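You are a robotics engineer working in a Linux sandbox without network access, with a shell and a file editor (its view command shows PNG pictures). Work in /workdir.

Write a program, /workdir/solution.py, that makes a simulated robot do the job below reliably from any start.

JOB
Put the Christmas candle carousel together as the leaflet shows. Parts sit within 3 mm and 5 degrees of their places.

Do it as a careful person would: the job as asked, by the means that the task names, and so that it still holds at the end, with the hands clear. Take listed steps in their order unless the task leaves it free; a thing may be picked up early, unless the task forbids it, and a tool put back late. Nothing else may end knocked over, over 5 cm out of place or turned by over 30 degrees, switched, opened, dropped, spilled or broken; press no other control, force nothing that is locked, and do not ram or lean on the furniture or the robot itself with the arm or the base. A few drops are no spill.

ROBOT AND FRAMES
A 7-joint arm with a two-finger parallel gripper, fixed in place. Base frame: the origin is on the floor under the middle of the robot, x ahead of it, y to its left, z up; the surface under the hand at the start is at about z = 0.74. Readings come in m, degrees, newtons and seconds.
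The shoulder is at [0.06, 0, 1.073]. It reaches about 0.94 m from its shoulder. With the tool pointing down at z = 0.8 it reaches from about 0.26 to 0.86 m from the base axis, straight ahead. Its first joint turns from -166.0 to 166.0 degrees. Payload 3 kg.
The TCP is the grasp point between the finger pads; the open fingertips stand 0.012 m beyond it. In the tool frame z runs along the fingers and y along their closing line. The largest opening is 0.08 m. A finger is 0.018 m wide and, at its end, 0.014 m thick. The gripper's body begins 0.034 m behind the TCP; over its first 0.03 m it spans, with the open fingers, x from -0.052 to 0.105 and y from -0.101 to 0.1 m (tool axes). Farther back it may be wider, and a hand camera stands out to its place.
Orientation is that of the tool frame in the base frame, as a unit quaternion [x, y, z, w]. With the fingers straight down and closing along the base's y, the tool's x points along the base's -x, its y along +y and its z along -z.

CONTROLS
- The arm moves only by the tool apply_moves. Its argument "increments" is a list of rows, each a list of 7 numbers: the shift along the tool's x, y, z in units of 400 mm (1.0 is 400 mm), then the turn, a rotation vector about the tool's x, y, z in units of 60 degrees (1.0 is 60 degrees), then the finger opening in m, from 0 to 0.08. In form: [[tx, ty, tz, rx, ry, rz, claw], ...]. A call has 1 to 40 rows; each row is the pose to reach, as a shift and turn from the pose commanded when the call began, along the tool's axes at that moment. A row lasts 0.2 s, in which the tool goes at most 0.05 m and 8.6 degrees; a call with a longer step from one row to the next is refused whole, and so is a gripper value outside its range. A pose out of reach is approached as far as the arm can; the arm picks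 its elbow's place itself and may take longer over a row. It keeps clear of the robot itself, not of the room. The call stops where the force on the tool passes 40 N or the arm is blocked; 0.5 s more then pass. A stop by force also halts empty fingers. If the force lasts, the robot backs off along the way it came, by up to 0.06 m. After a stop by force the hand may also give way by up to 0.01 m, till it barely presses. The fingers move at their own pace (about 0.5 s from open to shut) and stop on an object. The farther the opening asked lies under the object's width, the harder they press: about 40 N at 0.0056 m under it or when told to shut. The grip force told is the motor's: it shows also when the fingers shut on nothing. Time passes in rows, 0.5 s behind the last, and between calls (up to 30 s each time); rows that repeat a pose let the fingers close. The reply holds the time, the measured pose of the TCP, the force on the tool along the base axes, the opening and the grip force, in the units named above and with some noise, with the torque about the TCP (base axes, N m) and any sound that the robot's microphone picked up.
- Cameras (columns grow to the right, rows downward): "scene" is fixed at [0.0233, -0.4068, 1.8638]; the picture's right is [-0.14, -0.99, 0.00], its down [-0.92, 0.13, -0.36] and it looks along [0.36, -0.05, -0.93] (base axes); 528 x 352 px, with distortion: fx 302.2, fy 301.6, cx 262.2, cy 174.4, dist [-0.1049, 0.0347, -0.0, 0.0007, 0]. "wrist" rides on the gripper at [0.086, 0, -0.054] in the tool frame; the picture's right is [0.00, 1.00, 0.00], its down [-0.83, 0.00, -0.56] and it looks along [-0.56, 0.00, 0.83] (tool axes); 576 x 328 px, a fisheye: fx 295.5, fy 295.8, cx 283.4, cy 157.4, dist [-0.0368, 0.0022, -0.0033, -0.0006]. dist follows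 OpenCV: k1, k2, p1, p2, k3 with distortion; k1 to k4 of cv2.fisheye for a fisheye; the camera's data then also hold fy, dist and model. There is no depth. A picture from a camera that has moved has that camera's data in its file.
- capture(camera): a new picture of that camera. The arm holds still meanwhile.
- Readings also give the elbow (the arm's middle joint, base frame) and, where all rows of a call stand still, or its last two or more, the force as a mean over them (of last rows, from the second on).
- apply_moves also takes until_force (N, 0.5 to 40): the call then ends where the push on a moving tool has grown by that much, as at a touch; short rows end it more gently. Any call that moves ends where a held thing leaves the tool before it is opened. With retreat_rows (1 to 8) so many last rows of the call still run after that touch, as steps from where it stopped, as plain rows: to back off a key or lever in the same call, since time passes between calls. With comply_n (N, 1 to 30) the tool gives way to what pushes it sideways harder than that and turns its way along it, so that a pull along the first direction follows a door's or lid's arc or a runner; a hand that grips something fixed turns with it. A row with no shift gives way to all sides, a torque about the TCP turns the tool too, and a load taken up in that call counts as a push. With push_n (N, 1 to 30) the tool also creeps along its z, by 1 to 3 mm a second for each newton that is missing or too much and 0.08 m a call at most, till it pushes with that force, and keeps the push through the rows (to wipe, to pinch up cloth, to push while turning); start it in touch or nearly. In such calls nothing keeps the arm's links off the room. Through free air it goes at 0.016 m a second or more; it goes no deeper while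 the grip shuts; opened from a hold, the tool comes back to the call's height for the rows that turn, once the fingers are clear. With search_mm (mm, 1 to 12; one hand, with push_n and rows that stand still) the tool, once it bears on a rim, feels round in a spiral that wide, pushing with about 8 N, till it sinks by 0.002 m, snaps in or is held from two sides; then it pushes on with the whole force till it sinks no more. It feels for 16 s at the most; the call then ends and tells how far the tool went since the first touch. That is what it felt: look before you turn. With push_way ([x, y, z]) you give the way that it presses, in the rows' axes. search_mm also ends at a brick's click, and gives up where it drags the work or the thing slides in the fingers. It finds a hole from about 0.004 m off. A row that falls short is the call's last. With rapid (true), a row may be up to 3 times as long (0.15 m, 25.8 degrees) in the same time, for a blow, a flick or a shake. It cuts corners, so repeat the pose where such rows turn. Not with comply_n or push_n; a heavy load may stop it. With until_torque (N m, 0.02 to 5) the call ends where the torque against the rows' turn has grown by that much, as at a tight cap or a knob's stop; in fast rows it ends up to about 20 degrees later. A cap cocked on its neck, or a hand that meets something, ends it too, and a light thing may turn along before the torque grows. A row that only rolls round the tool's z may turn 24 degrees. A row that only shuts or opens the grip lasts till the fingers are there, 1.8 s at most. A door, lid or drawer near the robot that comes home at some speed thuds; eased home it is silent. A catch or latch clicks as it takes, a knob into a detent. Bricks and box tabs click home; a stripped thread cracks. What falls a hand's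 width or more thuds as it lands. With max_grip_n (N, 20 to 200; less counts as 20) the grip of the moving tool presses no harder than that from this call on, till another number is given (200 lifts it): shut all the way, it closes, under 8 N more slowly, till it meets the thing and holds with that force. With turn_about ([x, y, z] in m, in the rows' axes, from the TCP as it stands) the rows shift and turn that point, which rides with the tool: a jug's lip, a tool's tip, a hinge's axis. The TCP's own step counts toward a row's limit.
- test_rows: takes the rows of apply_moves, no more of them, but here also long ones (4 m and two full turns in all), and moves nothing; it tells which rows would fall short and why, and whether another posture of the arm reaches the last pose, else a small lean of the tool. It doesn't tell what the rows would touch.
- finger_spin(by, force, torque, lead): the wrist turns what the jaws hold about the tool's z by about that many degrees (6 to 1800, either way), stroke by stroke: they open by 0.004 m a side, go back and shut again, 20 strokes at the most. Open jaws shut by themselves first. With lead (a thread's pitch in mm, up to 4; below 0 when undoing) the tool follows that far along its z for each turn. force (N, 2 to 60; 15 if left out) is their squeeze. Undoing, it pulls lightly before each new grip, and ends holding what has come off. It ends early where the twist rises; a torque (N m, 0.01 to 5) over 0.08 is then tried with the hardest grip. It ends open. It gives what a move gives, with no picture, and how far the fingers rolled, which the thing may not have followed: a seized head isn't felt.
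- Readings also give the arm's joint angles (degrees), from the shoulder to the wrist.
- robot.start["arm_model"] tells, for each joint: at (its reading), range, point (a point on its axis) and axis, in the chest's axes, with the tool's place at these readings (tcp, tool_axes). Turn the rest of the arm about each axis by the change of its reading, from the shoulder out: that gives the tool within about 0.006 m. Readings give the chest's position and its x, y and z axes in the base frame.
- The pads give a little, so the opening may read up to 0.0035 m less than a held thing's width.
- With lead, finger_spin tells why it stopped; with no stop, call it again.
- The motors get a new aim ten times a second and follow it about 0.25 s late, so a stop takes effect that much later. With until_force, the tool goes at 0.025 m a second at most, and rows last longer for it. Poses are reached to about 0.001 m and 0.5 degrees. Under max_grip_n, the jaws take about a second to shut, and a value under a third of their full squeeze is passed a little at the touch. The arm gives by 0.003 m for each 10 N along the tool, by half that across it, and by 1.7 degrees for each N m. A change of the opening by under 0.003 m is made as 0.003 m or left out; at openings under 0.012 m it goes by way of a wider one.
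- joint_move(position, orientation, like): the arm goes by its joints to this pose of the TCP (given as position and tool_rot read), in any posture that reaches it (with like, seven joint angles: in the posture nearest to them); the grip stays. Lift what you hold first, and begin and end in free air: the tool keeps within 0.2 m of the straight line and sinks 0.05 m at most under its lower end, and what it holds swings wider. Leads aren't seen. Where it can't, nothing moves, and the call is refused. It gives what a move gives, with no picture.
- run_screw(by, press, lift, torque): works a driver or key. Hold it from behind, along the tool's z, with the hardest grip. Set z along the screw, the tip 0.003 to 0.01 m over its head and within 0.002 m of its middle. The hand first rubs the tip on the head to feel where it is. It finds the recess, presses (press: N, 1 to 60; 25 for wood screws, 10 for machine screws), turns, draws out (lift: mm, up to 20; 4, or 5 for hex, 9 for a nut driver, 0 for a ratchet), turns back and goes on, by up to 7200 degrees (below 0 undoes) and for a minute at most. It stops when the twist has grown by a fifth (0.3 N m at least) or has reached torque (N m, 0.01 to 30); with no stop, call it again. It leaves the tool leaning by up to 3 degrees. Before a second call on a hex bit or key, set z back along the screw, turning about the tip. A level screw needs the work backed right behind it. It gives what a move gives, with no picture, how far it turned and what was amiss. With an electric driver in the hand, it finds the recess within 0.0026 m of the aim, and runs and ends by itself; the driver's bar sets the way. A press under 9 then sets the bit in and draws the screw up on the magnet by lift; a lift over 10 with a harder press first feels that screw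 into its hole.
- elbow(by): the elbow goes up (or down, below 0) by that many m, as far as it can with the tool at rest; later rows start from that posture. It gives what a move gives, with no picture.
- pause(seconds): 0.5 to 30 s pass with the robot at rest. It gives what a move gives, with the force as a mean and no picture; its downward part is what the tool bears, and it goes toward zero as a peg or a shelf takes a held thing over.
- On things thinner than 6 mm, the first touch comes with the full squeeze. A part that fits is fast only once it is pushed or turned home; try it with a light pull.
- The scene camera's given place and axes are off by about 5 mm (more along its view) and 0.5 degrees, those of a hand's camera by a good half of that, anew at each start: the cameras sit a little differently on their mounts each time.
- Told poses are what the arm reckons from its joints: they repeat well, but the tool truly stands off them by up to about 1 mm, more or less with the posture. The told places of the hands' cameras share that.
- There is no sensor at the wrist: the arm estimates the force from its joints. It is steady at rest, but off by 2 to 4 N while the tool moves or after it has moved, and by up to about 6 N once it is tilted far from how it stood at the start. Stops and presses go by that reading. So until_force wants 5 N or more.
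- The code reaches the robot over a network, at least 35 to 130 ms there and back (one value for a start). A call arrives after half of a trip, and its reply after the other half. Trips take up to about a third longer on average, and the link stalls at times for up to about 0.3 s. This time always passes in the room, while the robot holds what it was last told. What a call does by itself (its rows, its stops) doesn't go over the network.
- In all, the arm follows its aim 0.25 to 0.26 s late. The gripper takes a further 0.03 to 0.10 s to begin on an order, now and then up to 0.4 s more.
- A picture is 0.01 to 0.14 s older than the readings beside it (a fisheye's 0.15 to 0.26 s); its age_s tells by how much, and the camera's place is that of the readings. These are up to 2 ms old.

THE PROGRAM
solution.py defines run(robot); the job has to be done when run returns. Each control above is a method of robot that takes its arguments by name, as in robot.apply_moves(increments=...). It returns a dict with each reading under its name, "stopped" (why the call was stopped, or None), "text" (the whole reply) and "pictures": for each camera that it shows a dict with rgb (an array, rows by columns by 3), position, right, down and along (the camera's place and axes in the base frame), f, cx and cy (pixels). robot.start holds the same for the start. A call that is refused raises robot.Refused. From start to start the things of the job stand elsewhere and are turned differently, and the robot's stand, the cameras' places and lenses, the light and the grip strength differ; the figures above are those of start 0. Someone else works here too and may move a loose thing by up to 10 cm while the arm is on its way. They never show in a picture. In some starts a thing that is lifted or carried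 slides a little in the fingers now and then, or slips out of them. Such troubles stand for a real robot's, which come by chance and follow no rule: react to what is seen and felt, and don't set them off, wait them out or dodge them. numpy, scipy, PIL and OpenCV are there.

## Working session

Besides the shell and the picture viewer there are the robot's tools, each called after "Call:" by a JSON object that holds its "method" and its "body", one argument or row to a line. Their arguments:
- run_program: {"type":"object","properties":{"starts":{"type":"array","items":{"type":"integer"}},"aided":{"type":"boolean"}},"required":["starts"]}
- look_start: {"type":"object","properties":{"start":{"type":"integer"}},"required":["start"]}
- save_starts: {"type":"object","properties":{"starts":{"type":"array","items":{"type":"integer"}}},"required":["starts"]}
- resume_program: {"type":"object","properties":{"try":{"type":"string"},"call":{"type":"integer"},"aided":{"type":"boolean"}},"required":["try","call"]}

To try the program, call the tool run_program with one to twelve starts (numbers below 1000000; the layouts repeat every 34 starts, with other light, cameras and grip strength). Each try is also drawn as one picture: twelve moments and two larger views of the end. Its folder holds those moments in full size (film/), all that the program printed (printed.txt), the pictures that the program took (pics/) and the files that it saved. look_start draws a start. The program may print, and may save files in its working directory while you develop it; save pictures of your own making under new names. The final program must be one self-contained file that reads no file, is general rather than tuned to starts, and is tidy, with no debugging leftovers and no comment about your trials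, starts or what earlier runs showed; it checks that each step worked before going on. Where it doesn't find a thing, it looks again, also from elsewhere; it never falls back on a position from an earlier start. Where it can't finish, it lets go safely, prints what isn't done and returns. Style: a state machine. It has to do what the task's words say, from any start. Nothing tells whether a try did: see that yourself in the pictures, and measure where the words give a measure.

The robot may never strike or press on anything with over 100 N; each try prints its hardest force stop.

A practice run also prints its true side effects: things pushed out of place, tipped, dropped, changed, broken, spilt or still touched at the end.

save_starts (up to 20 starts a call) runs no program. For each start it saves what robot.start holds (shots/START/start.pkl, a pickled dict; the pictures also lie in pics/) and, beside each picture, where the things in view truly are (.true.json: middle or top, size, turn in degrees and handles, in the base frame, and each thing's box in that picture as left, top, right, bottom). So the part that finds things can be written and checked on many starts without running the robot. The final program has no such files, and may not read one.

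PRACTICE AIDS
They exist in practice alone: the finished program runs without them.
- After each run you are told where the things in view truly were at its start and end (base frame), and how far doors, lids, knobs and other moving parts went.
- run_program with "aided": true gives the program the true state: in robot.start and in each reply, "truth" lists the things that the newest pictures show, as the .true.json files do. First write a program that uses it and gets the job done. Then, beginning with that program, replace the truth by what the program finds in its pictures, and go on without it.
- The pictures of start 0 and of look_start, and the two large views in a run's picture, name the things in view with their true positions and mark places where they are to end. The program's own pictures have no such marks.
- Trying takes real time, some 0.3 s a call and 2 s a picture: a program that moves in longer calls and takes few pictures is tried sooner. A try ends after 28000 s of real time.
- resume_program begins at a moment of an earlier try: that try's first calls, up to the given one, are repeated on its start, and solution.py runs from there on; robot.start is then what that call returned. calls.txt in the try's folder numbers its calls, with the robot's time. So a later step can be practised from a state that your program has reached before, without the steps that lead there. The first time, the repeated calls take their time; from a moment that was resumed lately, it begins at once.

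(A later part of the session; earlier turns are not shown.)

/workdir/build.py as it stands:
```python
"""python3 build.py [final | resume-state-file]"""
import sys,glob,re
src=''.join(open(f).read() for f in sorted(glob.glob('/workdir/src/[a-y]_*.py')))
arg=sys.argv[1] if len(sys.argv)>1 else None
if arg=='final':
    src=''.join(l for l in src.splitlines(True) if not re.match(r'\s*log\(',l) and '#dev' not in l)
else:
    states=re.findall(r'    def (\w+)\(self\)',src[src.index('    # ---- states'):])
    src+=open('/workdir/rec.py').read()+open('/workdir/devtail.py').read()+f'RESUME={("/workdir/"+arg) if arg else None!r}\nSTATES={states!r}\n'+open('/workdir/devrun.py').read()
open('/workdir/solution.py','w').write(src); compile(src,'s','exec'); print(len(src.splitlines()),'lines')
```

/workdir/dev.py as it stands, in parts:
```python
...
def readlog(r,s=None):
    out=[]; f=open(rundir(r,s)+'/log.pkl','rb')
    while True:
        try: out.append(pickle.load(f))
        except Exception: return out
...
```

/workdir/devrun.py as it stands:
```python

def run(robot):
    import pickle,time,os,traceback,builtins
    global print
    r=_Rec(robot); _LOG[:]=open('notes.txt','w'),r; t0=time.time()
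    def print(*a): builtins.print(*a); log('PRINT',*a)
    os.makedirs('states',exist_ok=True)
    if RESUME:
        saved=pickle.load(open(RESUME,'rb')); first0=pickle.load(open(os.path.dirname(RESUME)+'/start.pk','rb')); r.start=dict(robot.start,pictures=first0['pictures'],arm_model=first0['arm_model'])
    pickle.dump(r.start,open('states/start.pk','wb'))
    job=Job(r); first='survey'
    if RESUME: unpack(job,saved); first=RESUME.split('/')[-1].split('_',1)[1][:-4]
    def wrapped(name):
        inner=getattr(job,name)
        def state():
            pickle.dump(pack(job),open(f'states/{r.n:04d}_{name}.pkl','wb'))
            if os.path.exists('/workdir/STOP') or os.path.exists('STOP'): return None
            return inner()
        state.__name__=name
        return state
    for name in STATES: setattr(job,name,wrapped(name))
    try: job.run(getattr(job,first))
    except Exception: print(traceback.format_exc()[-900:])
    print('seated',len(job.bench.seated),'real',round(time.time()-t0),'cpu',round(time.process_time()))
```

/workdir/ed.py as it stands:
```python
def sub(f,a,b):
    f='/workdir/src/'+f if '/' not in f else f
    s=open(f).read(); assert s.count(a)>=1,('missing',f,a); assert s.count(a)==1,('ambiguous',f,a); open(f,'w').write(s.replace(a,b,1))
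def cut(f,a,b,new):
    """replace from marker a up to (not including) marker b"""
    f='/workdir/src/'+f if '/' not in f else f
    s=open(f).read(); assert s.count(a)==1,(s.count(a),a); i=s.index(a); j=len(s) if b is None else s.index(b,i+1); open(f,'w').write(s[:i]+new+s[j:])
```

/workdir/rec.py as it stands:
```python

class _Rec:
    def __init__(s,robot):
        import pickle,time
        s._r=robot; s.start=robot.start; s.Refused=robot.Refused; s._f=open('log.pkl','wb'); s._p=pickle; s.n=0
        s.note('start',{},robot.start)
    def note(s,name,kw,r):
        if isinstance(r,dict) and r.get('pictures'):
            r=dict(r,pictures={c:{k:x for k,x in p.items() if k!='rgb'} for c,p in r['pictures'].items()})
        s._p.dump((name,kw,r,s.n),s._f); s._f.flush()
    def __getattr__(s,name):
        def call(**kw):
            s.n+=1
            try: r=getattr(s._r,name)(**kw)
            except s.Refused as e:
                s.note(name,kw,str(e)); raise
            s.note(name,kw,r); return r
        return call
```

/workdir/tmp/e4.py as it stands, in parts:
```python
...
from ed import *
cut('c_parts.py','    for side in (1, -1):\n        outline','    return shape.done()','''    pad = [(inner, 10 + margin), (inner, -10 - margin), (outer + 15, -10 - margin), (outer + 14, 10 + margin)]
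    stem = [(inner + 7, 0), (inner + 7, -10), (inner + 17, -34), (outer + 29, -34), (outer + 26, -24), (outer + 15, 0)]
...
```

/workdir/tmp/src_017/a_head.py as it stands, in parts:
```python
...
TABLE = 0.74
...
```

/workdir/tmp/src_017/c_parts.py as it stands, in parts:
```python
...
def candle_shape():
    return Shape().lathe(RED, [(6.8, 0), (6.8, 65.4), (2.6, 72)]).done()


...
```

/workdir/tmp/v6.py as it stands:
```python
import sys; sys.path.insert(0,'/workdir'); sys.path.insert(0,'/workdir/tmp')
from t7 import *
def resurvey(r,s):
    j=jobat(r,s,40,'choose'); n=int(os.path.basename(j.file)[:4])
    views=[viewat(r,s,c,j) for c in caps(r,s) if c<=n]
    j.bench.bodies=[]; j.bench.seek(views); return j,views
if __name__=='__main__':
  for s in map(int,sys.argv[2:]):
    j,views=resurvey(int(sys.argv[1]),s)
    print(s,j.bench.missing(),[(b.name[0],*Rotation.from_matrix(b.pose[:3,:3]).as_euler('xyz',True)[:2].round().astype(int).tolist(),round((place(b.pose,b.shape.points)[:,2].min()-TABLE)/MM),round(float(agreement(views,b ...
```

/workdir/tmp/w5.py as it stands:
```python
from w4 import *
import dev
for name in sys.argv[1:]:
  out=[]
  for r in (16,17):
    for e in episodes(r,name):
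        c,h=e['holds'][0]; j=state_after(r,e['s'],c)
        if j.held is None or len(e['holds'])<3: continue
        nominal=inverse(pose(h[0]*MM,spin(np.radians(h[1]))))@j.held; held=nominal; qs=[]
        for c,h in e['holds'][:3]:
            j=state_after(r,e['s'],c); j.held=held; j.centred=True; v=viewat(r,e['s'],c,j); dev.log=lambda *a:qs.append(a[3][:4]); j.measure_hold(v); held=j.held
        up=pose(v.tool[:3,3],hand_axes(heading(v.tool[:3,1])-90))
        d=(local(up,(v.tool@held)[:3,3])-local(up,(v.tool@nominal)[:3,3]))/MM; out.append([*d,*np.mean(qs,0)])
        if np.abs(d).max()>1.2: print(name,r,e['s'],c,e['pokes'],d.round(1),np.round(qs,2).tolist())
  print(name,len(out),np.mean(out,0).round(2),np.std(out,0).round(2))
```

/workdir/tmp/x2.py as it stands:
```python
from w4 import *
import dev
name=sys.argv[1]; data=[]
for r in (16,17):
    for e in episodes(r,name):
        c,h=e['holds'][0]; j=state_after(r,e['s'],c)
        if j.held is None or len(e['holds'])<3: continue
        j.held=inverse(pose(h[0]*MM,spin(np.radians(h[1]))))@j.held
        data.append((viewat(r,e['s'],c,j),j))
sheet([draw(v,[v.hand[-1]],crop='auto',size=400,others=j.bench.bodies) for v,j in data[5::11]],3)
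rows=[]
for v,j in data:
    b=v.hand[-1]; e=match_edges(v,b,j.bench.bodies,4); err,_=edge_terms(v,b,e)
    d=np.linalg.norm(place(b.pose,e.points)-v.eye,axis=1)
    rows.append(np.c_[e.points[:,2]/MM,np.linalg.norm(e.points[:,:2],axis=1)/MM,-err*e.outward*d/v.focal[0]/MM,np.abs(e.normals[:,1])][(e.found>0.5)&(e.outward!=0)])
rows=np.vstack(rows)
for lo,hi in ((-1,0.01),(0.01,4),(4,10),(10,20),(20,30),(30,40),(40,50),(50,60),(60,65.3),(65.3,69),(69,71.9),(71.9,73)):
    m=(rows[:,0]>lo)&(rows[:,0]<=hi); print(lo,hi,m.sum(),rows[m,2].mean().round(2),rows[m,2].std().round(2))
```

View /workdir/tmp/a.png

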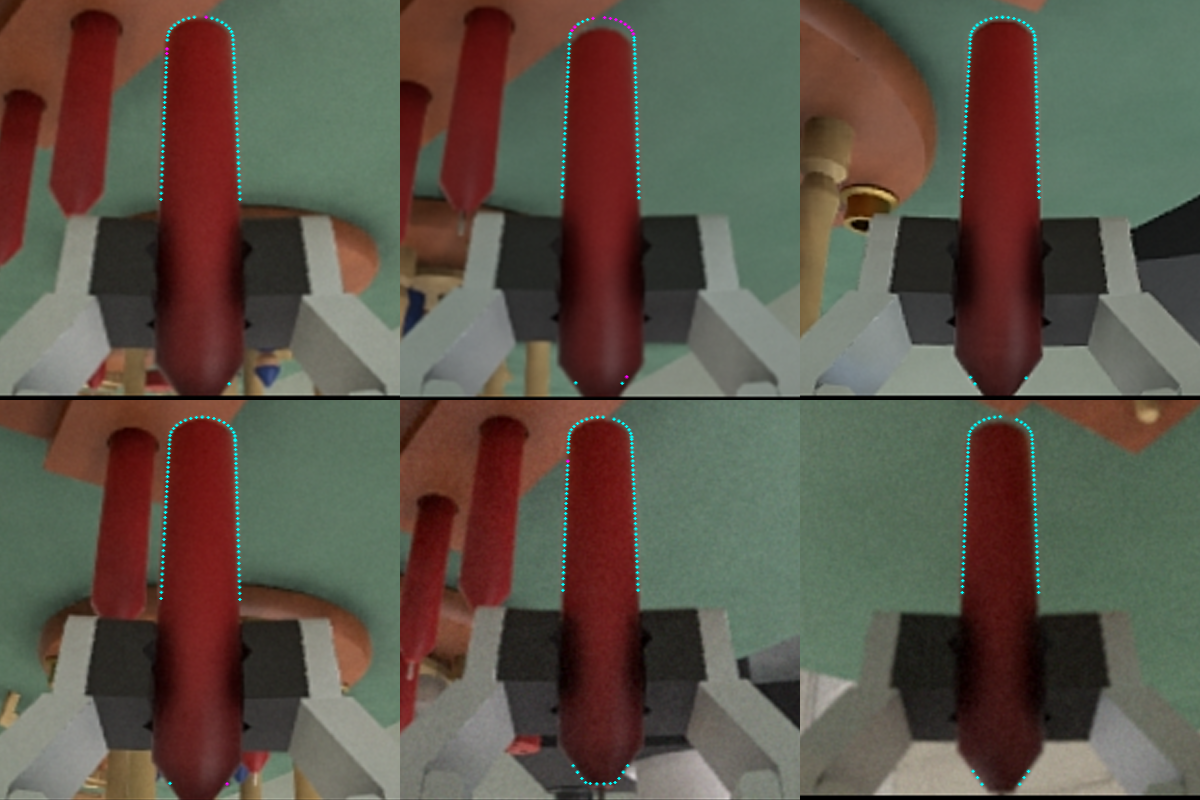

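```bash
cd /workdir && python3 - <<'E'
from ed import *
sub('c_parts.py','[(6.8, 0), (6.8, 65.4), (2.6, 72)]','[(5.7, 0), (6.9, 1.5), (6.9, 65.6), (2.7, 72)]')
E
cd tmp; python3 x2.py candle 2>/dev/null; python3 w5.py candle | cut -c1-150; python3 x2.py post 2>/dev/null | head -3
```

```text
-1 0.01 368 0.01 0.46
0.01 4 1097 -0.14 0.45
4 10 582 -0.1 0.39
10 20 939 -0.05 0.3
20 30 1048 -0.0 0.26
30 40 672 0.03 0.23
40 50 0 nan nan
50 60 0 nan nan
60 65.3 0 nan nan
65.3 69 16 -0.0 0.56
69 71.9 139 0.03 0.4
71.9 73 67 0.14 0.3
candle 16 6 475 0 [ 0.9 -0.3 -3.3] [[0.58, 0.83, 0.86, 0.86], [0.61, 0.75, 0.75, 0.76], [0.61, 0.6, 0.61, 0.6]]
candle 16 10 447 0 [-0.8  0.  -1.2] [[0.37, 0.34, 0.39, 0.45], [0.42, 0.52, 0.49, 0.57], [0.36, 0.34, 0.31, 0.3]]
candle 16 14 362 0 [-0.4 -0.  -1.5] [[0.64, 0.88, 0.89, 0.88], [0.7, 0.83, 0.82, 0.83], [0.81, 0.83, 0.83, 0.83]]
candle 16 14 450 0 [-1.4  0.3  0.5] [[0.41, 0.54, 0.54, 0.55], [0.56, 0.66, 0.65, 0.66], [0.42, 0.52, 0.52, 0.5]]
candle 17 0 582 0 [2.4 0.1 0.8] [[0.2, 0.3, 0.29, 0.37], [0.45, 0.44, 0.49, 0.34], [0.42, 0.44, 0.48, 0.28]]
candle 17 7 419 0 [ 1.4 -0.4 -0.7] [[0.64, 0.81, 0.81, 0.79], [0.83, 0.85, 0.85, 0.85], [0.8, 0.81, 0.8, 0.8]]
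candle 17 7 479 0 [ 0.7 -0.2 -2.2] [[0.62, 0.89, 0.89, 0.89], [0.83, 0.83, 0.83, 0.83], [0.7, 0.72, 0.71, 0.71]]
candle 17 7 508 0 [ 0.7 -0.2 -3.4] [[0.53, 0.91, 0.91, 0.9], [0.71, 0.83, 0.82, 0.84], [0.77, 0.79, 0.8, 0.8]]
candle 17 15 357 0 [ 0.1 -0.4 -1.4] [[0.42, 0.9, 0.9, 0.89], [0.73, 0.81, 0.81, 0.81], [0.81, 0.82, 0.81, 0.84]]
candle 64 [ 0.14 -0.06 -0.22  0.67  0.74  0.74  0.74] [0.58 0.26 0.79 0.12 0.12 0.11 0.11]
-1 0.01 1578 0.2 0.37
0.01 4 395 0.17 0.38
4 10 665 0.17 0.35
```

```bash
cd /workdir && python3 tmp/v6.py 17 16 9 33 2>&1 | grep -v "miss " | cut -c1-260; python3 build.py; ls STOP 2>/dev/null
cat > sm.sh <<'E'
#!/bin/bash
# sm.sh RUN : one line per start plus troubles
for d in runs/$(printf %03d $1)_start*; do
  echo "== ${d#*_} seated $(grep -c SEATED $d/notes.txt) pokes $(grep SEATED $d/notes.txt | awk '$5>0{printf "%s:%s ", $3,$5}') aside $(grep -c 'PLAN.*TABLE' $d/notes.txt)"
  grep "PRINT\|HEARD\|UNSEAT\|PULL" $d/notes.txt | grep -v "PRINT seated" | cut -c1-110 | head -${2:-12}
done
E
chmod +x sm.sh
```

```text
16 {} [('c', 0, 0, 0, 0.92), ('v', -40, 8, 1, 0.87), ('v', -40, 9, 1, 0.87), ('v', 174, -1, 2, 0.92), ('v', 172, -1, 1, 0.72), ('v', -39, 8, 0, 0.78), ('v', 4, 3, 9, 0.9)]
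9 {} [('c', 0, 0, -1, 0.93), ('v', 173, 0, 1, 0.82), ('v', -39, 8, 0, 0.87), ('v', -37, 8, 0, 0.75), ('v', 2, 3, 8, 0.88), ('v', -39, 8, -3, 0.88), ('v', 3, 3, 9, 0.91)]
33 {} [('c', 0, 0, 0, 0.93), ('v', -34, 9, -1, 0.84), ('v', -35, 7, -1, 0.84), ('v', -36, 8, -2, 0.9), ('v', -40, 9, -1, 0.85), ('v', 3, 3, 8, 0.86), ('v', -37, 7, -1, 0.87)]
1995 lines
```

Call:
{"method": "run_program", "body": {
  "starts": [9,25,33,1,3,4,5,8,17,18,19,21]
}}

```text
start 9: the program ran to its end; ended at 1326 s after 783 calls; force stops 2, the hardest at 109 N; side effects: none; picture: runs/020_start9/film.png
truly, at the start (base frame, m): carousel base middle [0.324, -0.463, 0.777], turned -54.0 degrees; carousel turntable middle [0.117, -0.346, 0.814], turned 64.0 degrees; snowman figure middle [0.041, -0.51, 0.766], turned -23.0 degrees; carol singer figure middle [0.225, -0.631, 0.769], turned 177.0 degrees; carol singer figure middle [0.185, -0.676, 0.769], turned 169.0 degrees; carousel post middle [0.164, -0.585, 0.805], turned -142.0 degrees; small candle middle [0.13, -0.541, 0.782], turned -142.0 degrees; carousel post middle [0.124, -0.616, 0.805], turned -142.0 degrees; small candle middle [0.09, -0.572, 0.782], turned -142.0 degrees; carousel post middle [0.085, -0.646, 0.805], turned -142.0 degrees; small candle middle [0.051, -0.602, 0.782], turned -142.0 degrees; carousel post middle [0.045, -0.677, 0.805], turned -142.0 degrees; small candle middle [0.011, -0.633, 0.782], turned -142.0 degrees; carousel cross middle [0.413, -0.056, 0.745], turned 43.0 degrees; fan hub middle [0.332, -0.125, 0.751], turned -29.0 degrees; fan vane middle [0.573, 0.01, 0.747], turned 106.0 degrees
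truly, at the end (base frame, m): carousel base middle [0.325, -0.463, 0.777], turned -54.0 degrees; carousel turntable middle [0.325, -0.463, 0.836], turned -84.0 degrees; snowman figure middle [0.295, -0.466, 0.794], turned -30.0 degrees; carol singer figure middle [0.342, -0.487, 0.797], turned 125.0 degrees; carousel post middle [0.334, -0.401, 0.817], turned -17.0 degrees; small candle middle [0.392, -0.414, 0.794], turned 171.0 degrees; carousel post middle [0.263, -0.454, 0.817], turned 177.0 degrees; small candle middle [0.275, -0.395, 0.794], turned 90.0 degrees; carousel post middle [0.386, -0.472, 0.817], turned -17.0 degrees; small candle middle [0.258, -0.512, 0.794], turned -178.0 degrees; carousel post middle [0.316, -0.524, 0.817], turned -99.0 degrees; small candle middle [0.374, -0.529, 0.794], turned -87.0 degrees; carousel cross middle [0.325, -0.463, 0.868], turned -54.0 degrees; fan hub middle [0.324, -0.463, 0.908], turned -53.0 degrees; fan vane middle [0.299, -0.522, 0.919], turned -113.0 degrees; fan vane middle [0.363, -0.515, 0.919], turned -53.0 degrees
approach: the arm finds no clear way
approach: the arm finds no clear way
seated 20 real 1746 cpu 177

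start 25: the program ran to its end; ended at 1375 s after 830 calls; force stops 0; side effects: none; picture: runs/020_start25/film.png
truly, at the start (base frame, m): carousel base middle [0.713, 0.403, 0.777], turned 39.0 degrees; carousel turntable middle [0.635, 0.084, 0.814], turned -136.0 degrees; snowman figure middle [0.766, -0.046, 0.766], turned 138.0 degrees; carol singer figure middle [0.704, 0.023, 0.769], turned -91.0 degrees; carol singer figure middle [0.903, -0.017, 0.769], turned -78.0 degrees; carousel post middle [0.746, 0.194, 0.805], turned -42.0 degrees; small candle middle [0.709, 0.152, 0.782], turned -42.0 degrees; carousel post middle [0.784, 0.161, 0.805], turned -42.0 degrees; small candle middle [0.746, 0.119, 0.782], turned -42.0 degrees; carousel post middle [0.821, 0.127, 0.805], turned -42.0 degrees; small candle middle [0.783, 0.086, 0.782], turned -42.0 degrees; carousel post middle [0.858, 0.094, 0.805], turned -42.0 degrees; small candle middle [0.82, 0.052, 0.782], turned -42.0 degrees; carousel cross middle [0.303, 0.494, 0.745], turned 25.0 degrees; fan hub middle [0.557, 0.226, 0.751], turned 123.0 degrees; fan vane middle [0.404, 0.816, 0.747], turned -135.0 degrees
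truly, at the end (base frame, m): carousel base middle [0.663, 0.365, 0.777], turned 34.0 degrees; carousel turntable middle [0.663, 0.365, 0.836], turned 173.0 degrees; snowman figure middle [0.635, 0.353, 0.794], turned 46.0 degrees; carol singer figure middle [0.687, 0.347, 0.797], turned 13.0 degrees; carousel post middle [0.651, 0.304, 0.817], turned -124.0 degrees; small candle middle [0.732, 0.412, 0.794], turned 163.0 degrees; carousel post middle [0.724, 0.353, 0.817], turned -16.0 degrees; small candle middle [0.594, 0.318, 0.794], turned -179.0 degrees; carousel post middle [0.674, 0.426, 0.817], turned 15.0 degrees; small candle middle [0.71, 0.297, 0.794], turned -81.0 degrees; carousel post middle [0.602, 0.376, 0.817], turned -63.0 degrees; small candle middle [0.616, 0.433, 0.794], turned -80.0 degrees; carousel cross middle [0.663, 0.365, 0.868], turned -56.0 degrees; fan hub middle [0.663, 0.365, 0.908], turned 156.0 degrees; fan vane middle [0.669, 0.3, 0.919], turned -84.0 degrees; fan vane middle [0.603, 0.392, 0.919], turned 156.0 degrees
pick: stopped in row 5: the held thing left the tool; the commanded pose is now the measured one
recover: the vane has left the fingers
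seated 20 real 1786 cpu 186

start 33: the program ran to its end; ended at 1473 s after 892 calls; force stops 0; side effects: none; picture: runs/020_start33/film.png
truly, at the start (base frame, m): carousel base middle [0.548, 0.411, 0.777], turned -46.0 degrees; carousel turntable middle [0.641, 0.171, 0.814], turned 15.0 degrees; snowman figure middle [0.721, 0.103, 0.766], turned 33.0 degrees; carol singer figure middle [0.643, 0.043, 0.769], turned 28.0 degrees; carol singer figure middle [0.89, 0.248, 0.769], turned -54.0 degrees; carousel post middle [0.74, 0.298, 0.805], turned -40.0 degrees; small candle middle [0.704, 0.255, 0.782], turned -40.0 degrees; carousel post middle [0.778, 0.265, 0.805], turned -40.0 degrees; small candle middle [0.742, 0.223, 0.782], turned -40.0 degrees; carousel post middle [0.816, 0.233, 0.805], turned -40.0 degrees; small candle middle [0.78, 0.19, 0.782], turned -40.0 degrees; carousel post middle [0.854, 0.201, 0.805], turned -40.0 degrees; small candle middle [0.818, 0.158, 0.782], turned -40.0 degrees; carousel cross middle [0.213, 0.547, 0.745], turned -142.0 degrees; fan hub middle [0.328, 0.374, 0.751], turned -98.0 degrees; fan vane middle [0.351, 0.492, 0.747], turned -96.0 degrees
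truly, at the end (base frame, m): carousel base middle [0.549, 0.411, 0.777], turned -46.0 degrees; carousel turntable middle [0.549, 0.411, 0.836], turned -150.0 degrees; snowman figure middle [0.533, 0.386, 0.794], turned -15.0 degrees; carol singer figure middle [0.533, 0.438, 0.797], turned 164.0 degrees; carol singer figure middle [0.578, 0.411, 0.797], turned 55.0 degrees; carousel post middle [0.55, 0.473, 0.817], turned 2.0 degrees; small candle middle [0.489, 0.354, 0.794], turned 179.0 degrees; carousel post middle [0.611, 0.41, 0.817], turned -5.0 degrees; carousel post middle [0.547, 0.349, 0.817], turned -116.0 degrees; small candle middle [0.491, 0.472, 0.794], turned -102.0 degrees; carousel post middle [0.487, 0.413, 0.817], turned -90.0 degrees; small candle middle [0.608, 0.468, 0.794], turned -156.0 degrees; carousel cross middle [0.549, 0.411, 0.868], turned 44.0 degrees; fan hub middle [0.549, 0.411, 0.908], turned -135.0 degrees; fan vane middle [0.595, 0.458, 0.919], turned 45.0 degrees; fan vane middle [0.566, 0.348, 0.919], turned -75.0 degrees
approach: stopped in row 6: the force on the tool changed by as much as was asked; the commanded pose now lies on the row's line, as far along as the tool got
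seated 20 real 1934 cpu 218

start 1: the program ran to its end; ended at 3231 s after 2339 calls; force stops 0; side effects: none; picture: runs/020_start1/film.png
truly, at the start (base frame, m): carousel base middle [0.351, 0.281, 0.777], turned -46.0 degrees; carousel turntable middle [0.725, 0.03, 0.814], turned -8.0 degrees; snowman figure middle [0.763, 0.206, 0.766], turned -141.0 degrees; carol singer figure middle [0.536, 0.111, 0.769], turned 160.0 degrees; carol singer figure middle [0.483, 0.131, 0.769], turned 127.0 degrees; carousel post middle [0.605, 0.291, 0.805], turned -50.0 degrees; small candle middle [0.562, 0.254, 0.782], turned -50.0 degrees; carousel post middle [0.637, 0.252, 0.805], turned -50.0 degrees; small candle middle [0.594, 0.216, 0.782], turned -50.0 degrees; carousel post middle [0.669, 0.214, 0.805], turned -50.0 degrees; small candle middle [0.626, 0.178, 0.782], turned -50.0 degrees; carousel post middle [0.702, 0.176, 0.805], turned -50.0 degrees; small candle middle [0.659, 0.14, 0.782], turned -50.0 degrees; carousel cross middle [0.062, 0.609, 0.745], turned -149.0 degrees; fan hub middle [0.242, 0.5, 0.751], turned -40.0 degrees; fan vane middle [0.097, 0.47, 0.747], turned -159.0 degrees
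truly, at the end (base frame, m): carousel base middle [0.351, 0.281, 0.777], turned -46.0 degrees; carousel turntable middle [0.351, 0.281, 0.836], turned -90.0 degrees; snowman figure middle [0.366, 0.307, 0.794], turned -42.0 degrees; carol singer figure middle [0.321, 0.281, 0.797], turned 54.0 degrees; carol singer figure middle [0.366, 0.255, 0.797], turned 58.0 degrees; carousel post middle [0.35, 0.219, 0.817], turned -107.0 degrees; small candle middle [0.56, 0.071, 0.776], turned 30.0 degrees; carousel post middle [0.289, 0.281, 0.817], turned -21.0 degrees; small candle middle [0.293, 0.34, 0.794], turned 97.0 degrees; carousel post middle [0.352, 0.343, 0.817], turned 14.0 degrees; small candle middle [0.409, 0.221, 0.794], turned -88.0 degrees; carousel post middle [0.413, 0.28, 0.817], turned -13.0 degrees; small candle middle [0.41, 0.338, 0.794], turned 8.0 degrees; carousel cross middle [0.351, 0.281, 0.868], turned 134.0 degrees; fan hub middle [0.242, 0.5, 0.751], turned -40.0 degrees; fan vane middle [0.097, 0.47, 0.747], turned -159.0 degrees
Not done: 1 x candle on the base
Not done: 1 x hub on the turntable
Not done: 6 x vane on the hub
seated 12 real 3305 cpu 388

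start 3: the program ran to its end; ended at 1308 s after 738 calls; force stops 0; side effects: none; picture: runs/020_start3/film.png
truly, at the start (base frame, m): carousel base middle [0.413, 0.346, 0.777], turned -37.0 degrees; carousel turntable middle [0.312, 0.186, 0.814], turned 53.0 degrees; snowman figure middle [0.517, 0.004, 0.766], turned -9.0 degrees; carol singer figure middle [0.539, 0.113, 0.769], turned 92.0 degrees; carol singer figure middle [0.707, 0.031, 0.769], turned -134.0 degrees; carousel post middle [0.588, 0.287, 0.805], turned -44.0 degrees; small candle middle [0.55, 0.247, 0.782], turned -44.0 degrees; carousel post middle [0.625, 0.252, 0.805], turned -44.0 degrees; small candle middle [0.586, 0.212, 0.782], turned -44.0 degrees; carousel post middle [0.661, 0.218, 0.805], turned -44.0 degrees; small candle middle [0.622, 0.177, 0.782], turned -44.0 degrees; carousel post middle [0.697, 0.183, 0.805], turned -44.0 degrees; small candle middle [0.658, 0.143, 0.782], turned -44.0 degrees; carousel cross middle [0.111, 0.495, 0.745], turned -44.0 degrees; fan hub middle [0.236, 0.419, 0.751], turned -13.0 degrees; fan vane middle [-0.029, 0.584, 0.747], turned 61.0 degrees
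truly, at the end (base frame, m): carousel base middle [0.413, 0.346, 0.777], turned -37.0 degrees; carousel turntable middle [0.413, 0.346, 0.836], turned -97.0 degrees; snowman figure middle [0.382, 0.35, 0.794], turned 176.0 degrees; carol singer figure middle [0.43, 0.37, 0.797], turned -147.0 degrees; carol singer figure middle [0.424, 0.319, 0.797], turned -176.0 degrees; small candle middle [0.347, 0.397, 0.794], turned 53.0 degrees; carousel post middle [0.421, 0.285, 0.817], turned -80.0 degrees; small candle middle [0.362, 0.28, 0.794], turned 7.0 degrees; carousel post middle [0.405, 0.408, 0.817], turned 24.0 degrees; carousel cross middle [0.413, 0.346, 0.868], turned -127.0 degrees; fan hub middle [0.413, 0.346, 0.908], turned -63.0 degrees; fan vane middle [0.377, 0.292, 0.919], turned -123.0 degrees; fan vane middle [0.478, 0.343, 0.919], turned -3.0 degrees; fan vane middle [0.442, 0.288, 0.919], turned -63.0 degrees; fan vane middle [0.348, 0.35, 0.919], turned 177.0 degrees; fan vane middle [0.449, 0.401, 0.919], turned 57.0 degrees
seated 20 real 1852 cpu 214

start 4: the program ran to its end; ended at 1261 s after 773 calls; force stops 0; side effects: none; picture: runs/020_start4/film.png
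truly, at the start (base frame, m): carousel base middle [0.53, 0.446, 0.777], turned -137.0 degrees; carousel turntable middle [0.555, 0.212, 0.814], turned -46.0 degrees; snowman figure middle [0.749, 0.098, 0.766], turned -143.0 degrees; carol singer figure middle [0.642, 0.141, 0.769], turned 40.0 degrees; carol singer figure middle [0.815, 0.19, 0.769], turned 25.0 degrees; carousel post middle [0.738, 0.423, 0.805], turned -56.0 degrees; small candle middle [0.692, 0.392, 0.782], turned -56.0 degrees; carousel post middle [0.766, 0.382, 0.805], turned -56.0 degrees; small candle middle [0.719, 0.351, 0.782], turned -56.0 degrees; carousel post middle [0.794, 0.34, 0.805], turned -56.0 degrees; small candle middle [0.747, 0.309, 0.782], turned -56.0 degrees; carousel post middle [0.821, 0.298, 0.805], turned -56.0 degrees; small candle middle [0.774, 0.267, 0.782], turned -56.0 degrees; carousel cross middle [0.195, 0.651, 0.745], turned -49.0 degrees; fan hub middle [0.335, 0.551, 0.751], turned -169.0 degrees; fan vane middle [0.222, 0.47, 0.747], turned -70.0 degrees
truly, at the end (base frame, m): carousel base middle [0.53, 0.446, 0.777], turned -137.0 degrees; carousel turntable middle [0.53, 0.446, 0.836], turned 105.0 degrees; snowman figure middle [0.522, 0.417, 0.794], turned 152.0 degrees; carousel post middle [0.592, 0.444, 0.817], turned -152.0 degrees; small candle middle [0.47, 0.389, 0.794], turned 178.0 degrees; carousel post middle [0.532, 0.508, 0.817], turned -135.0 degrees; small candle middle [0.473, 0.506, 0.794], turned 91.0 degrees; carousel post middle [0.528, 0.383, 0.817], turned 84.0 degrees; small candle middle [0.59, 0.502, 0.794], turned 16.0 degrees; carousel post middle [0.468, 0.448, 0.817], turned -90.0 degrees; carousel cross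 middle [0.53, 0.446, 0.868], turned -137.0 degrees; fan hub middle [0.53, 0.446, 0.908], turned 165.0 degrees; fan vane middle [0.484, 0.4, 0.919], turned -135.0 degrees; fan vane middle [0.547, 0.383, 0.919], turned -75.0 degrees; fan vane middle [0.467, 0.463, 0.919], turned 165.0 degrees; fan vane middle [0.576, 0.492, 0.919], turned 45.0 degrees
seated 20 real 1756 cpu 177

start 5: the program ran to its end; ended at 1230 s after 715 calls; force stops 0; side effects: none; picture: runs/020_start5/film.png
truly, at the start (base frame, m): carousel base middle [0.446, 0.31, 0.777], turned -43.0 degrees; carousel turntable middle [0.529, 0.027, 0.814], turned 70.0 degrees; snowman figure middle [0.601, -0.066, 0.766], turned 117.0 degrees; carol singer figure middle [0.821, 0.09, 0.769], turned -168.0 degrees; carol singer figure middle [0.668, 0.018, 0.769], turned 162.0 degrees; carousel post middle [0.664, 0.261, 0.805], turned -41.0 degrees; small candle middle [0.627, 0.219, 0.782], turned -41.0 degrees; carousel post middle [0.701, 0.228, 0.805], turned -41.0 degrees; small candle middle [0.664, 0.186, 0.782], turned -41.0 degrees; carousel post middle [0.739, 0.196, 0.805], turned -41.0 degrees; small candle middle [0.702, 0.153, 0.782], turned -41.0 degrees; carousel post middle [0.777, 0.163, 0.805], turned -41.0 degrees; small candle middle [0.74, 0.12, 0.782], turned -41.0 degrees; carousel cross middle [0.161, 0.471, 0.745], turned 141.0 degrees; fan hub middle [0.538, 0.442, 0.751], turned -83.0 degrees; fan vane middle [0.1, 0.6, 0.749], turned 70.0 degrees
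truly, at the end (base frame, m): carousel base middle [0.446, 0.31, 0.777], turned -43.0 degrees; carousel turntable middle [0.446, 0.31, 0.836], turned 16.0 degrees; snowman figure middle [0.454, 0.282, 0.794], turned 92.0 degrees; carol singer figure middle [0.466, 0.332, 0.797], turned -52.0 degrees; carousel post middle [0.384, 0.308, 0.817], turned -15.0 degrees; small candle middle [0.389, 0.25, 0.794], turned 178.0 degrees; carousel post middle [0.448, 0.248, 0.817], turned -99.0 degrees; small candle middle [0.385, 0.367, 0.794], turned 98.0 degrees; carousel post middle [0.508, 0.313, 0.817], turned -63.0 degrees; carousel post middle [0.443, 0.372, 0.817], turned 26.0 degrees; small candle middle [0.502, 0.371, 0.794], turned 19.0 degrees; carousel cross middle [0.446, 0.31, 0.868], turned 47.0 degrees; fan hub middle [0.446, 0.31, 0.908], turned -75.0 degrees; fan vane middle [0.509, 0.294, 0.919], turned -15.0 degrees; fan vane middle [0.4, 0.264, 0.919], turned -135.0 degrees; fan vane middle [0.383, 0.327, 0.919], turned 166.0 degrees
approach: the turntable is not where it was
seated 20 real 1618 cpu 159

start 8: the program ran to its end; ended at 1113 s after 656 calls; force stops 0; side effects: none; picture: runs/020_start8/film.png
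truly, at the start (base frame, m): carousel base middle [0.49, -0.019, 0.777], turned -97.0 degrees; carousel turntable middle [0.407, -0.24, 0.814], turned 89.0 degrees; snowman figure middle [0.571, -0.401, 0.766], turned 154.0 degrees; carol singer figure middle [0.398, -0.346, 0.769], turned 43.0 degrees; carol singer figure middle [0.425, -0.48, 0.769], turned 11.0 degrees; carousel post middle [0.638, -0.188, 0.805], turned -97.0 degrees; small candle middle [0.583, -0.181, 0.782], turned -97.0 degrees; carousel post middle [0.632, -0.238, 0.805], turned -97.0 degrees; small candle middle [0.576, -0.231, 0.782], turned -97.0 degrees; carousel post middle [0.626, -0.288, 0.805], turned -97.0 degrees; small candle middle [0.57, -0.281, 0.782], turned -97.0 degrees; carousel post middle [0.619, -0.337, 0.805], turned -97.0 degrees; small candle middle [0.564, -0.33, 0.782], turned -97.0 degrees; carousel cross middle [0.357, 0.355, 0.745], turned -92.0 degrees; fan hub middle [0.321, -0.1, 0.751], turned 47.0 degrees; fan vane middle [0.603, 0.485, 0.747], turned -162.0 degrees
truly, at the end (base frame, m): carousel base middle [0.49, -0.019, 0.777], turned -97.0 degrees; carousel turntable middle [0.49, -0.018, 0.836], turned -5.0 degrees; snowman figure middle [0.487, -0.049, 0.794], turned 114.0 degrees; carol singer figure middle [0.517, -0.006, 0.797], turned 121.0 degrees; carol singer figure middle [0.465, -0.001, 0.797], turned -156.0 degrees; carousel post middle [0.441, -0.057, 0.817], turned -86.0 degrees; small candle middle [0.407, -0.008, 0.794], turned -87.0 degrees; carousel post middle [0.452, 0.031, 0.817], turned 64.0 degrees; small candle middle [0.501, 0.064, 0.794], turned 50.0 degrees; carousel post middle [0.529, -0.067, 0.817], turned -59.0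 degrees; small candle middle [0.48, -0.101, 0.794], turned -133.0 degrees; carousel post middle [0.539, 0.019, 0.817], turned -18.0 degrees; carousel cross middle [0.491, -0.019, 0.868], turned -97.0 degrees; fan hub middle [0.49, -0.018, 0.908], turned 130.0 degrees; fan vane middle [0.426, -0.03, 0.919], turned -170.0 degrees; fan vane middle [0.448, 0.032, 0.919], turned 130.0 degrees
seated 20 real 1524 cpu 148

start 17: the program ran to its end; ended at 1173 s after 705 calls; force stops 0; side effects: none; picture: runs/020_start17/film.png
truly, at the start (base frame, m): carousel base middle [0.482, 0.36, 0.777], turned -46.0 degrees; carousel turntable middle [0.526, 0.119, 0.814], turned 155.0 degrees; snowman figure middle [0.628, 0.147, 0.766], turned -136.0 degrees; carol singer figure middle [0.4, 0.206, 0.769], turned 172.0 degrees; carol singer figure middle [0.689, 0.032, 0.769], turned 83.0 degrees; carousel post middle [0.699, 0.318, 0.805], turned -64.0 degrees; small candle middle [0.649, 0.293, 0.782], turned -64.0 degrees; carousel post middle [0.721, 0.273, 0.805], turned -64.0 degrees; small candle middle [0.671, 0.248, 0.782], turned -64.0 degrees; carousel post middle [0.743, 0.229, 0.805], turned -64.0 degrees; small candle middle [0.693, 0.204, 0.782], turned -64.0 degrees; carousel post middle [0.766, 0.184, 0.805], turned -64.0 degrees; small candle middle [0.715, 0.159, 0.782], turned -64.0 degrees; carousel cross middle [0.13, 0.572, 0.745], turned 154.0 degrees; fan hub middle [0.305, 0.263, 0.751], turned 27.0 degrees; fan vane middle [0.215, 0.834, 0.747], turned -122.0 degrees
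truly, at the end (base frame, m): carousel base middle [0.482, 0.36, 0.777], turned -46.0 degrees; carousel turntable middle [0.482, 0.36, 0.836], turned 29.0 degrees; snowman figure middle [0.498, 0.385, 0.794], turned 21.0 degrees; carol singer figure middle [0.452, 0.36, 0.797], turned -8.0 degrees; carol singer figure middle [0.497, 0.333, 0.797], turned 29.0 degrees; carousel post middle [0.42, 0.361, 0.817], turned 11.0 degrees; small candle middle [0.424, 0.42, 0.794], turned 21.0 degrees; carousel post middle [0.482, 0.298, 0.817], turned -154.0 degrees; carousel post middle [0.483, 0.422, 0.817], turned 28.0 degrees; small candle middle [0.423, 0.302, 0.794], turned 150.0 degrees; carousel post middle [0.544, 0.36, 0.817], turned -14.0 degrees; carousel cross middle [0.483, 0.36, 0.868], turned 44.0 degrees; fan hub middle [0.482, 0.36, 0.908], turned 47.0 degrees; fan vane middle [0.464, 0.423, 0.919], turned 107.0 degrees; fan vane middle [0.527, 0.407, 0.919], turned 47.0 degrees; fan vane middle [0.546, 0.345, 0.919], turned -13.0 degrees
pick: the fingers missed the vane
seated 20 real 1612 cpu 170

start 18: the program ran to its end; ended at 1231 s after 727 calls; force stops 0; side effects: none; picture: runs/020_start18/film.png
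truly, at the start (base frame, m): carousel base middle [0.506, 0.28, 0.777], turned -49.0 degrees; carousel turntable middle [0.591, 0.011, 0.814], turned 147.0 degrees; snowman figure middle [0.854, 0.014, 0.766], turned -35.0 degrees; carol singer figure middle [0.644, -0.078, 0.769], turned 157.0 degrees; carol singer figure middle [0.786, 0.227, 0.769], turned 68.0 degrees; carousel post middle [0.679, 0.181, 0.805], turned -38.0 degrees; small candle middle [0.644, 0.137, 0.782], turned -38.0 degrees; carousel post middle [0.718, 0.15, 0.805], turned -38.0 degrees; small candle middle [0.683, 0.106, 0.782], turned -38.0 degrees; carousel post middle [0.757, 0.119, 0.805], turned -38.0 degrees; small candle middle [0.723, 0.075, 0.782], turned -38.0 degrees; carousel post middle [0.797, 0.088, 0.805], turned -38.0 degrees; small candle middle [0.762, 0.044, 0.782], turned -38.0 degrees; carousel cross middle [0.113, 0.465, 0.745], turned -85.0 degrees; fan hub middle [0.193, 0.329, 0.751], turned -157.0 degrees; fan vane middle [0.348, 0.648, 0.747], turned 141.0 degrees
truly, at the end (base frame, m): carousel base middle [0.506, 0.28, 0.777], turned -49.0 degrees; carousel turntable middle [0.506, 0.28, 0.836], turned -3.0 degrees; snowman figure middle [0.505, 0.25, 0.794], turned -24.0 degrees; carol singer figure middle [0.481, 0.297, 0.797], turned -28.0 degrees; carol singer figure middle [0.533, 0.294, 0.797], turned -22.0 degrees; carousel post middle [0.444, 0.285, 0.817], turned 90.0 degrees; small candle middle [0.452, 0.344, 0.794], turned 85.0 degrees; carousel post middle [0.502, 0.218, 0.817], turned -96.0 degrees; small candle middle [0.443, 0.226, 0.794], turned -169.0 degrees; carousel post middle [0.511, 0.342, 0.817], turned 11.0 degrees; small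 candle middle [0.569, 0.335, 0.794], turned 25.0 degrees; carousel post middle [0.568, 0.276, 0.817], turned -19.0 degrees; small candle middle [0.56, 0.218, 0.794], turned -80.0 degrees; carousel cross middle [0.507, 0.28, 0.868], turned -139.0 degrees; fan hub middle [0.506, 0.28, 0.908], turned 164.0 degrees; fan vane middle [0.49, 0.344, 0.919], turned 104.0 degrees
seated 20 real 1754 cpu 189

start 19: the program ran to its end; ended at 1202 s after 699 calls; force stops 0; side effects: none; picture: runs/020_start19/film.png
truly, at the start (base frame, m): carousel base middle [0.469, 0.397, 0.777], turned 131.0 degrees; carousel turntable middle [0.505, -0.011, 0.814], turned 172.0 degrees; snowman figure middle [0.378, 0.191, 0.766], turned 75.0 degrees; carol singer figure middle [0.805, 0.163, 0.769], turned 130.0 degrees; carol singer figure middle [0.577, 0.062, 0.769], turned -139.0 degrees; carousel post middle [0.649, 0.318, 0.805], turned -43.0 degrees; small candle middle [0.611, 0.277, 0.782], turned -43.0 degrees; carousel post middle [0.686, 0.284, 0.805], turned -43.0 degrees; small candle middle [0.648, 0.243, 0.782], turned -43.0 degrees; carousel post middle [0.723, 0.25, 0.805], turned -43.0 degrees; small candle middle [0.685, 0.209, 0.782], turned -43.0 degrees; carousel post middle [0.759, 0.216, 0.805], turned -43.0 degrees; small candle middle [0.721, 0.175, 0.782], turned -43.0 degrees; carousel cross middle [0.131, 0.49, 0.745], turned -40.0 degrees; fan hub middle [0.452, 0.107, 0.751], turned -48.0 degrees; fan vane middle [0.031, 0.654, 0.747], turned 28.0 degrees
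truly, at the end (base frame, m): carousel base middle [0.469, 0.397, 0.777], turned 131.0 degrees; carousel turntable middle [0.469, 0.397, 0.836], turned 34.0 degrees; snowman figure middle [0.439, 0.396, 0.794], turned -137.0 degrees; carol singer figure middle [0.485, 0.372, 0.797], turned 168.0 degrees; carol singer figure middle [0.482, 0.424, 0.797], turned -81.0 degrees; carousel post middle [0.465, 0.336, 0.817], turned -27.0 degrees; small candle middle [0.414, 0.46, 0.794], turned 46.0 degrees; carousel post middle [0.407, 0.402, 0.817], turned 161.0 degrees; small candle middle [0.407, 0.343, 0.794], turned -178.0 degrees; carousel post middle [0.473, 0.459, 0.817], turned 25.0 degrees; carousel post middle [0.531, 0.393, 0.817], turned -14.0 degrees; carousel cross middle [0.469, 0.397, 0.868], turned 41.0 degrees; fan hub middle [0.469, 0.397, 0.908], turned -11.0 degrees; fan vane middle [0.447, 0.459, 0.919], turned 109.0 degrees; fan vane middle [0.511, 0.446, 0.919], turned 49.0 degrees; fan vane middle [0.405, 0.41, 0.919], turned 169.0 degrees
approach: the turntable is not where it was
align: the snowman or its seat has turned
seated 20 real 1705 cpu 199

start 21: the program ran to its end; ended at 2152 s after 1334 calls; force stops 1, the hardest at 58 N; side effects: sp vane block was pushed out of place; picture: runs/020_start21/film.png
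truly, at the start (base frame, m): carousel base middle [0.414, 0.343, 0.777], turned -45.0 degrees; carousel turntable middle [0.452, 0.117, 0.814], turned 71.0 degrees; snowman figure middle [0.557, 0.042, 0.766], turned 25.0 degrees; carol singer figure middle [0.694, 0.015, 0.769], turned -35.0 degrees; carol singer figure middle [0.733, 0.384, 0.769], turned 95.0 degrees; carousel post middle [0.552, 0.242, 0.805], turned -41.0 degrees; small candle middle [0.515, 0.2, 0.782], turned -41.0 degrees; carousel post middle [0.589, 0.209, 0.805], turned -41.0 degrees; small candle middle [0.552, 0.167, 0.782], turned -41.0 degrees; carousel post middle [0.627, 0.176, 0.805], turned -41.0 degrees; small candle middle [0.59, 0.134, 0.782], turned -41.0 degrees; carousel post middle [0.664, 0.143, 0.805], turned -41.0 degrees; small candle middle [0.627, 0.101, 0.782], turned -41.0 degrees; carousel cross middle [0.078, 0.547, 0.745], turned -27.0 degrees; fan hub middle [0.251, 0.286, 0.751], turned -129.0 degrees; fan vane middle [0.154, 0.691, 0.762], turned 45.0 degrees
truly, at the end (base frame, m): carousel base middle [0.413, 0.343, 0.777], turned -45.0 degrees; carousel turntable middle [0.413, 0.343, 0.836], turned 38.0 degrees; snowman figure middle [0.424, 0.371, 0.794], turned 172.0 degrees; carol singer figure middle [0.384, 0.339, 0.797], turned -15.0 degrees; carousel post middle [0.414, 0.281, 0.817], turned -121.0 degrees; small candle middle [0.472, 0.402, 0.794], turned 0.0 degrees; carousel post middle [0.351, 0.343, 0.817], turned 108.0 degrees; small candle middle [0.355, 0.284, 0.794], turned -19.0 degrees; small candle middle [0.355, 0.401, 0.794], turned -84.0 degrees; carousel post middle [0.476, 0.343, 0.817], turned -15.0 degrees; small candle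 middle [0.472, 0.285, 0.794], turned -82.0 degrees; carousel cross middle [0.414, 0.343, 0.868], turned -135.0 degrees; fan hub middle [0.413, 0.343, 0.909], turned -79.0 degrees; fan vane middle [0.364, 0.301, 0.921], turned -139.0 degrees; fan vane middle [0.462, 0.386, 0.919], turned 41.0 degrees; fan vane middle [0.401, 0.408, 0.917], turned 101.0 degrees
align: the hub is not where it was
approach: the vane is not where it was
push: the vane does not go in
align: the vane or its seat has turned
push: the vane does not go in
choose: there is no way to handle the vane
choose: there is no way to handle the vane
choose: there is no way to handle the vane
choose: there is no way to handle the vane
choose: there is no way to handle the vane
choose: there is no way to handle the vane
choose: there is no way to handle the vane
choose: there is no way to handle the vane
choose: there is no way to handle the vane
choose: there is no way to handle the vane
choose: there is no way to handle the vane
choose: there is no way to handle the vane
Not done: 1 x vane on the hub
seated 19 real 3215 cpu 390
```

```bash
cd /workdir && ./sm.sh 20 6; python3 - <<'E'
from dev import *
for s in (9,21):
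  for it in readlog(20,s):
    rep=it[2]
    if isinstance(rep,dict) and rep.get('stopped') and 'as was asked' not in rep['stopped']: print(s,it[3],it[0],rep['stopped'][:200])
E
```

```text
== start1 seated 12 pokes  aside 67
2339 PRINT Not done: 1 x candle on the base
2339 PRINT Not done: 1 x hub on the turntable
2339 PRINT Not done: 6 x vane on the hub
== start17 seated 20 pokes  aside 2
630 PRINT pick: the fingers missed the vane
== start18 seated 20 pokes vane:8  aside 1
== start19 seated 20 pokes vane:1  aside 1
35 PRINT approach: the turntable is not where it was
94 PRINT align: the snowman or its seat has turned
== start21 seated 21 pokes vane:1 vane:3 vane:1  aside 5
565 PRINT align: the hub is not where it was
574 UNSEAT hub
677 PRINT approach: the vane is not where it was
845 PRINT push: the vane does not go in
859 PRINT align: the vane or its seat has turned
1076 PRINT push: the vane does not go in
== start25 seated 20 pokes snowman:4 candle:2  aside 4
58 PULL [-57.70 -35.58 0.00]
613 PRINT pick: stopped in row 5: the held thing left the tool; the commanded pose is now the measured one
614 PRINT recover: the vane has left the fingers
== start3 seated 20 pokes vane:1  aside 3
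== start33 seated 20 pokes vane:8  aside 6
431 PRINT approach: stopped in row 6: the force on the tool changed by as much as was asked; the commanded pos
== start4 seated 20 pokes candle:1 vane:2  aside 3
== start5 seated 20 pokes vane:1  aside 2
64 PRINT approach: the turntable is not where it was
== start8 seated 20 pokes candle:1 vane:2  aside 0
== start9 seated 20 pokes  aside 4
571 PRINT approach: the arm finds no clear way
581 PRINT approach: the arm finds no clear way
9 423 apply_moves stopped in row 8: the force on the tool passed its limit at 44 N (the readings are from after the stop); the commanded pose is now the measured one
9 599 apply_moves stopped in row 2: the force on the tool passed its limit at 109 N (the readings are from after the stop); the commanded pose is now the measured one
21 930 apply_moves stopped in row 1: the force on the tool passed its limit at 58 N (the readings are from after the stop); the commanded pose is now the measured one
```

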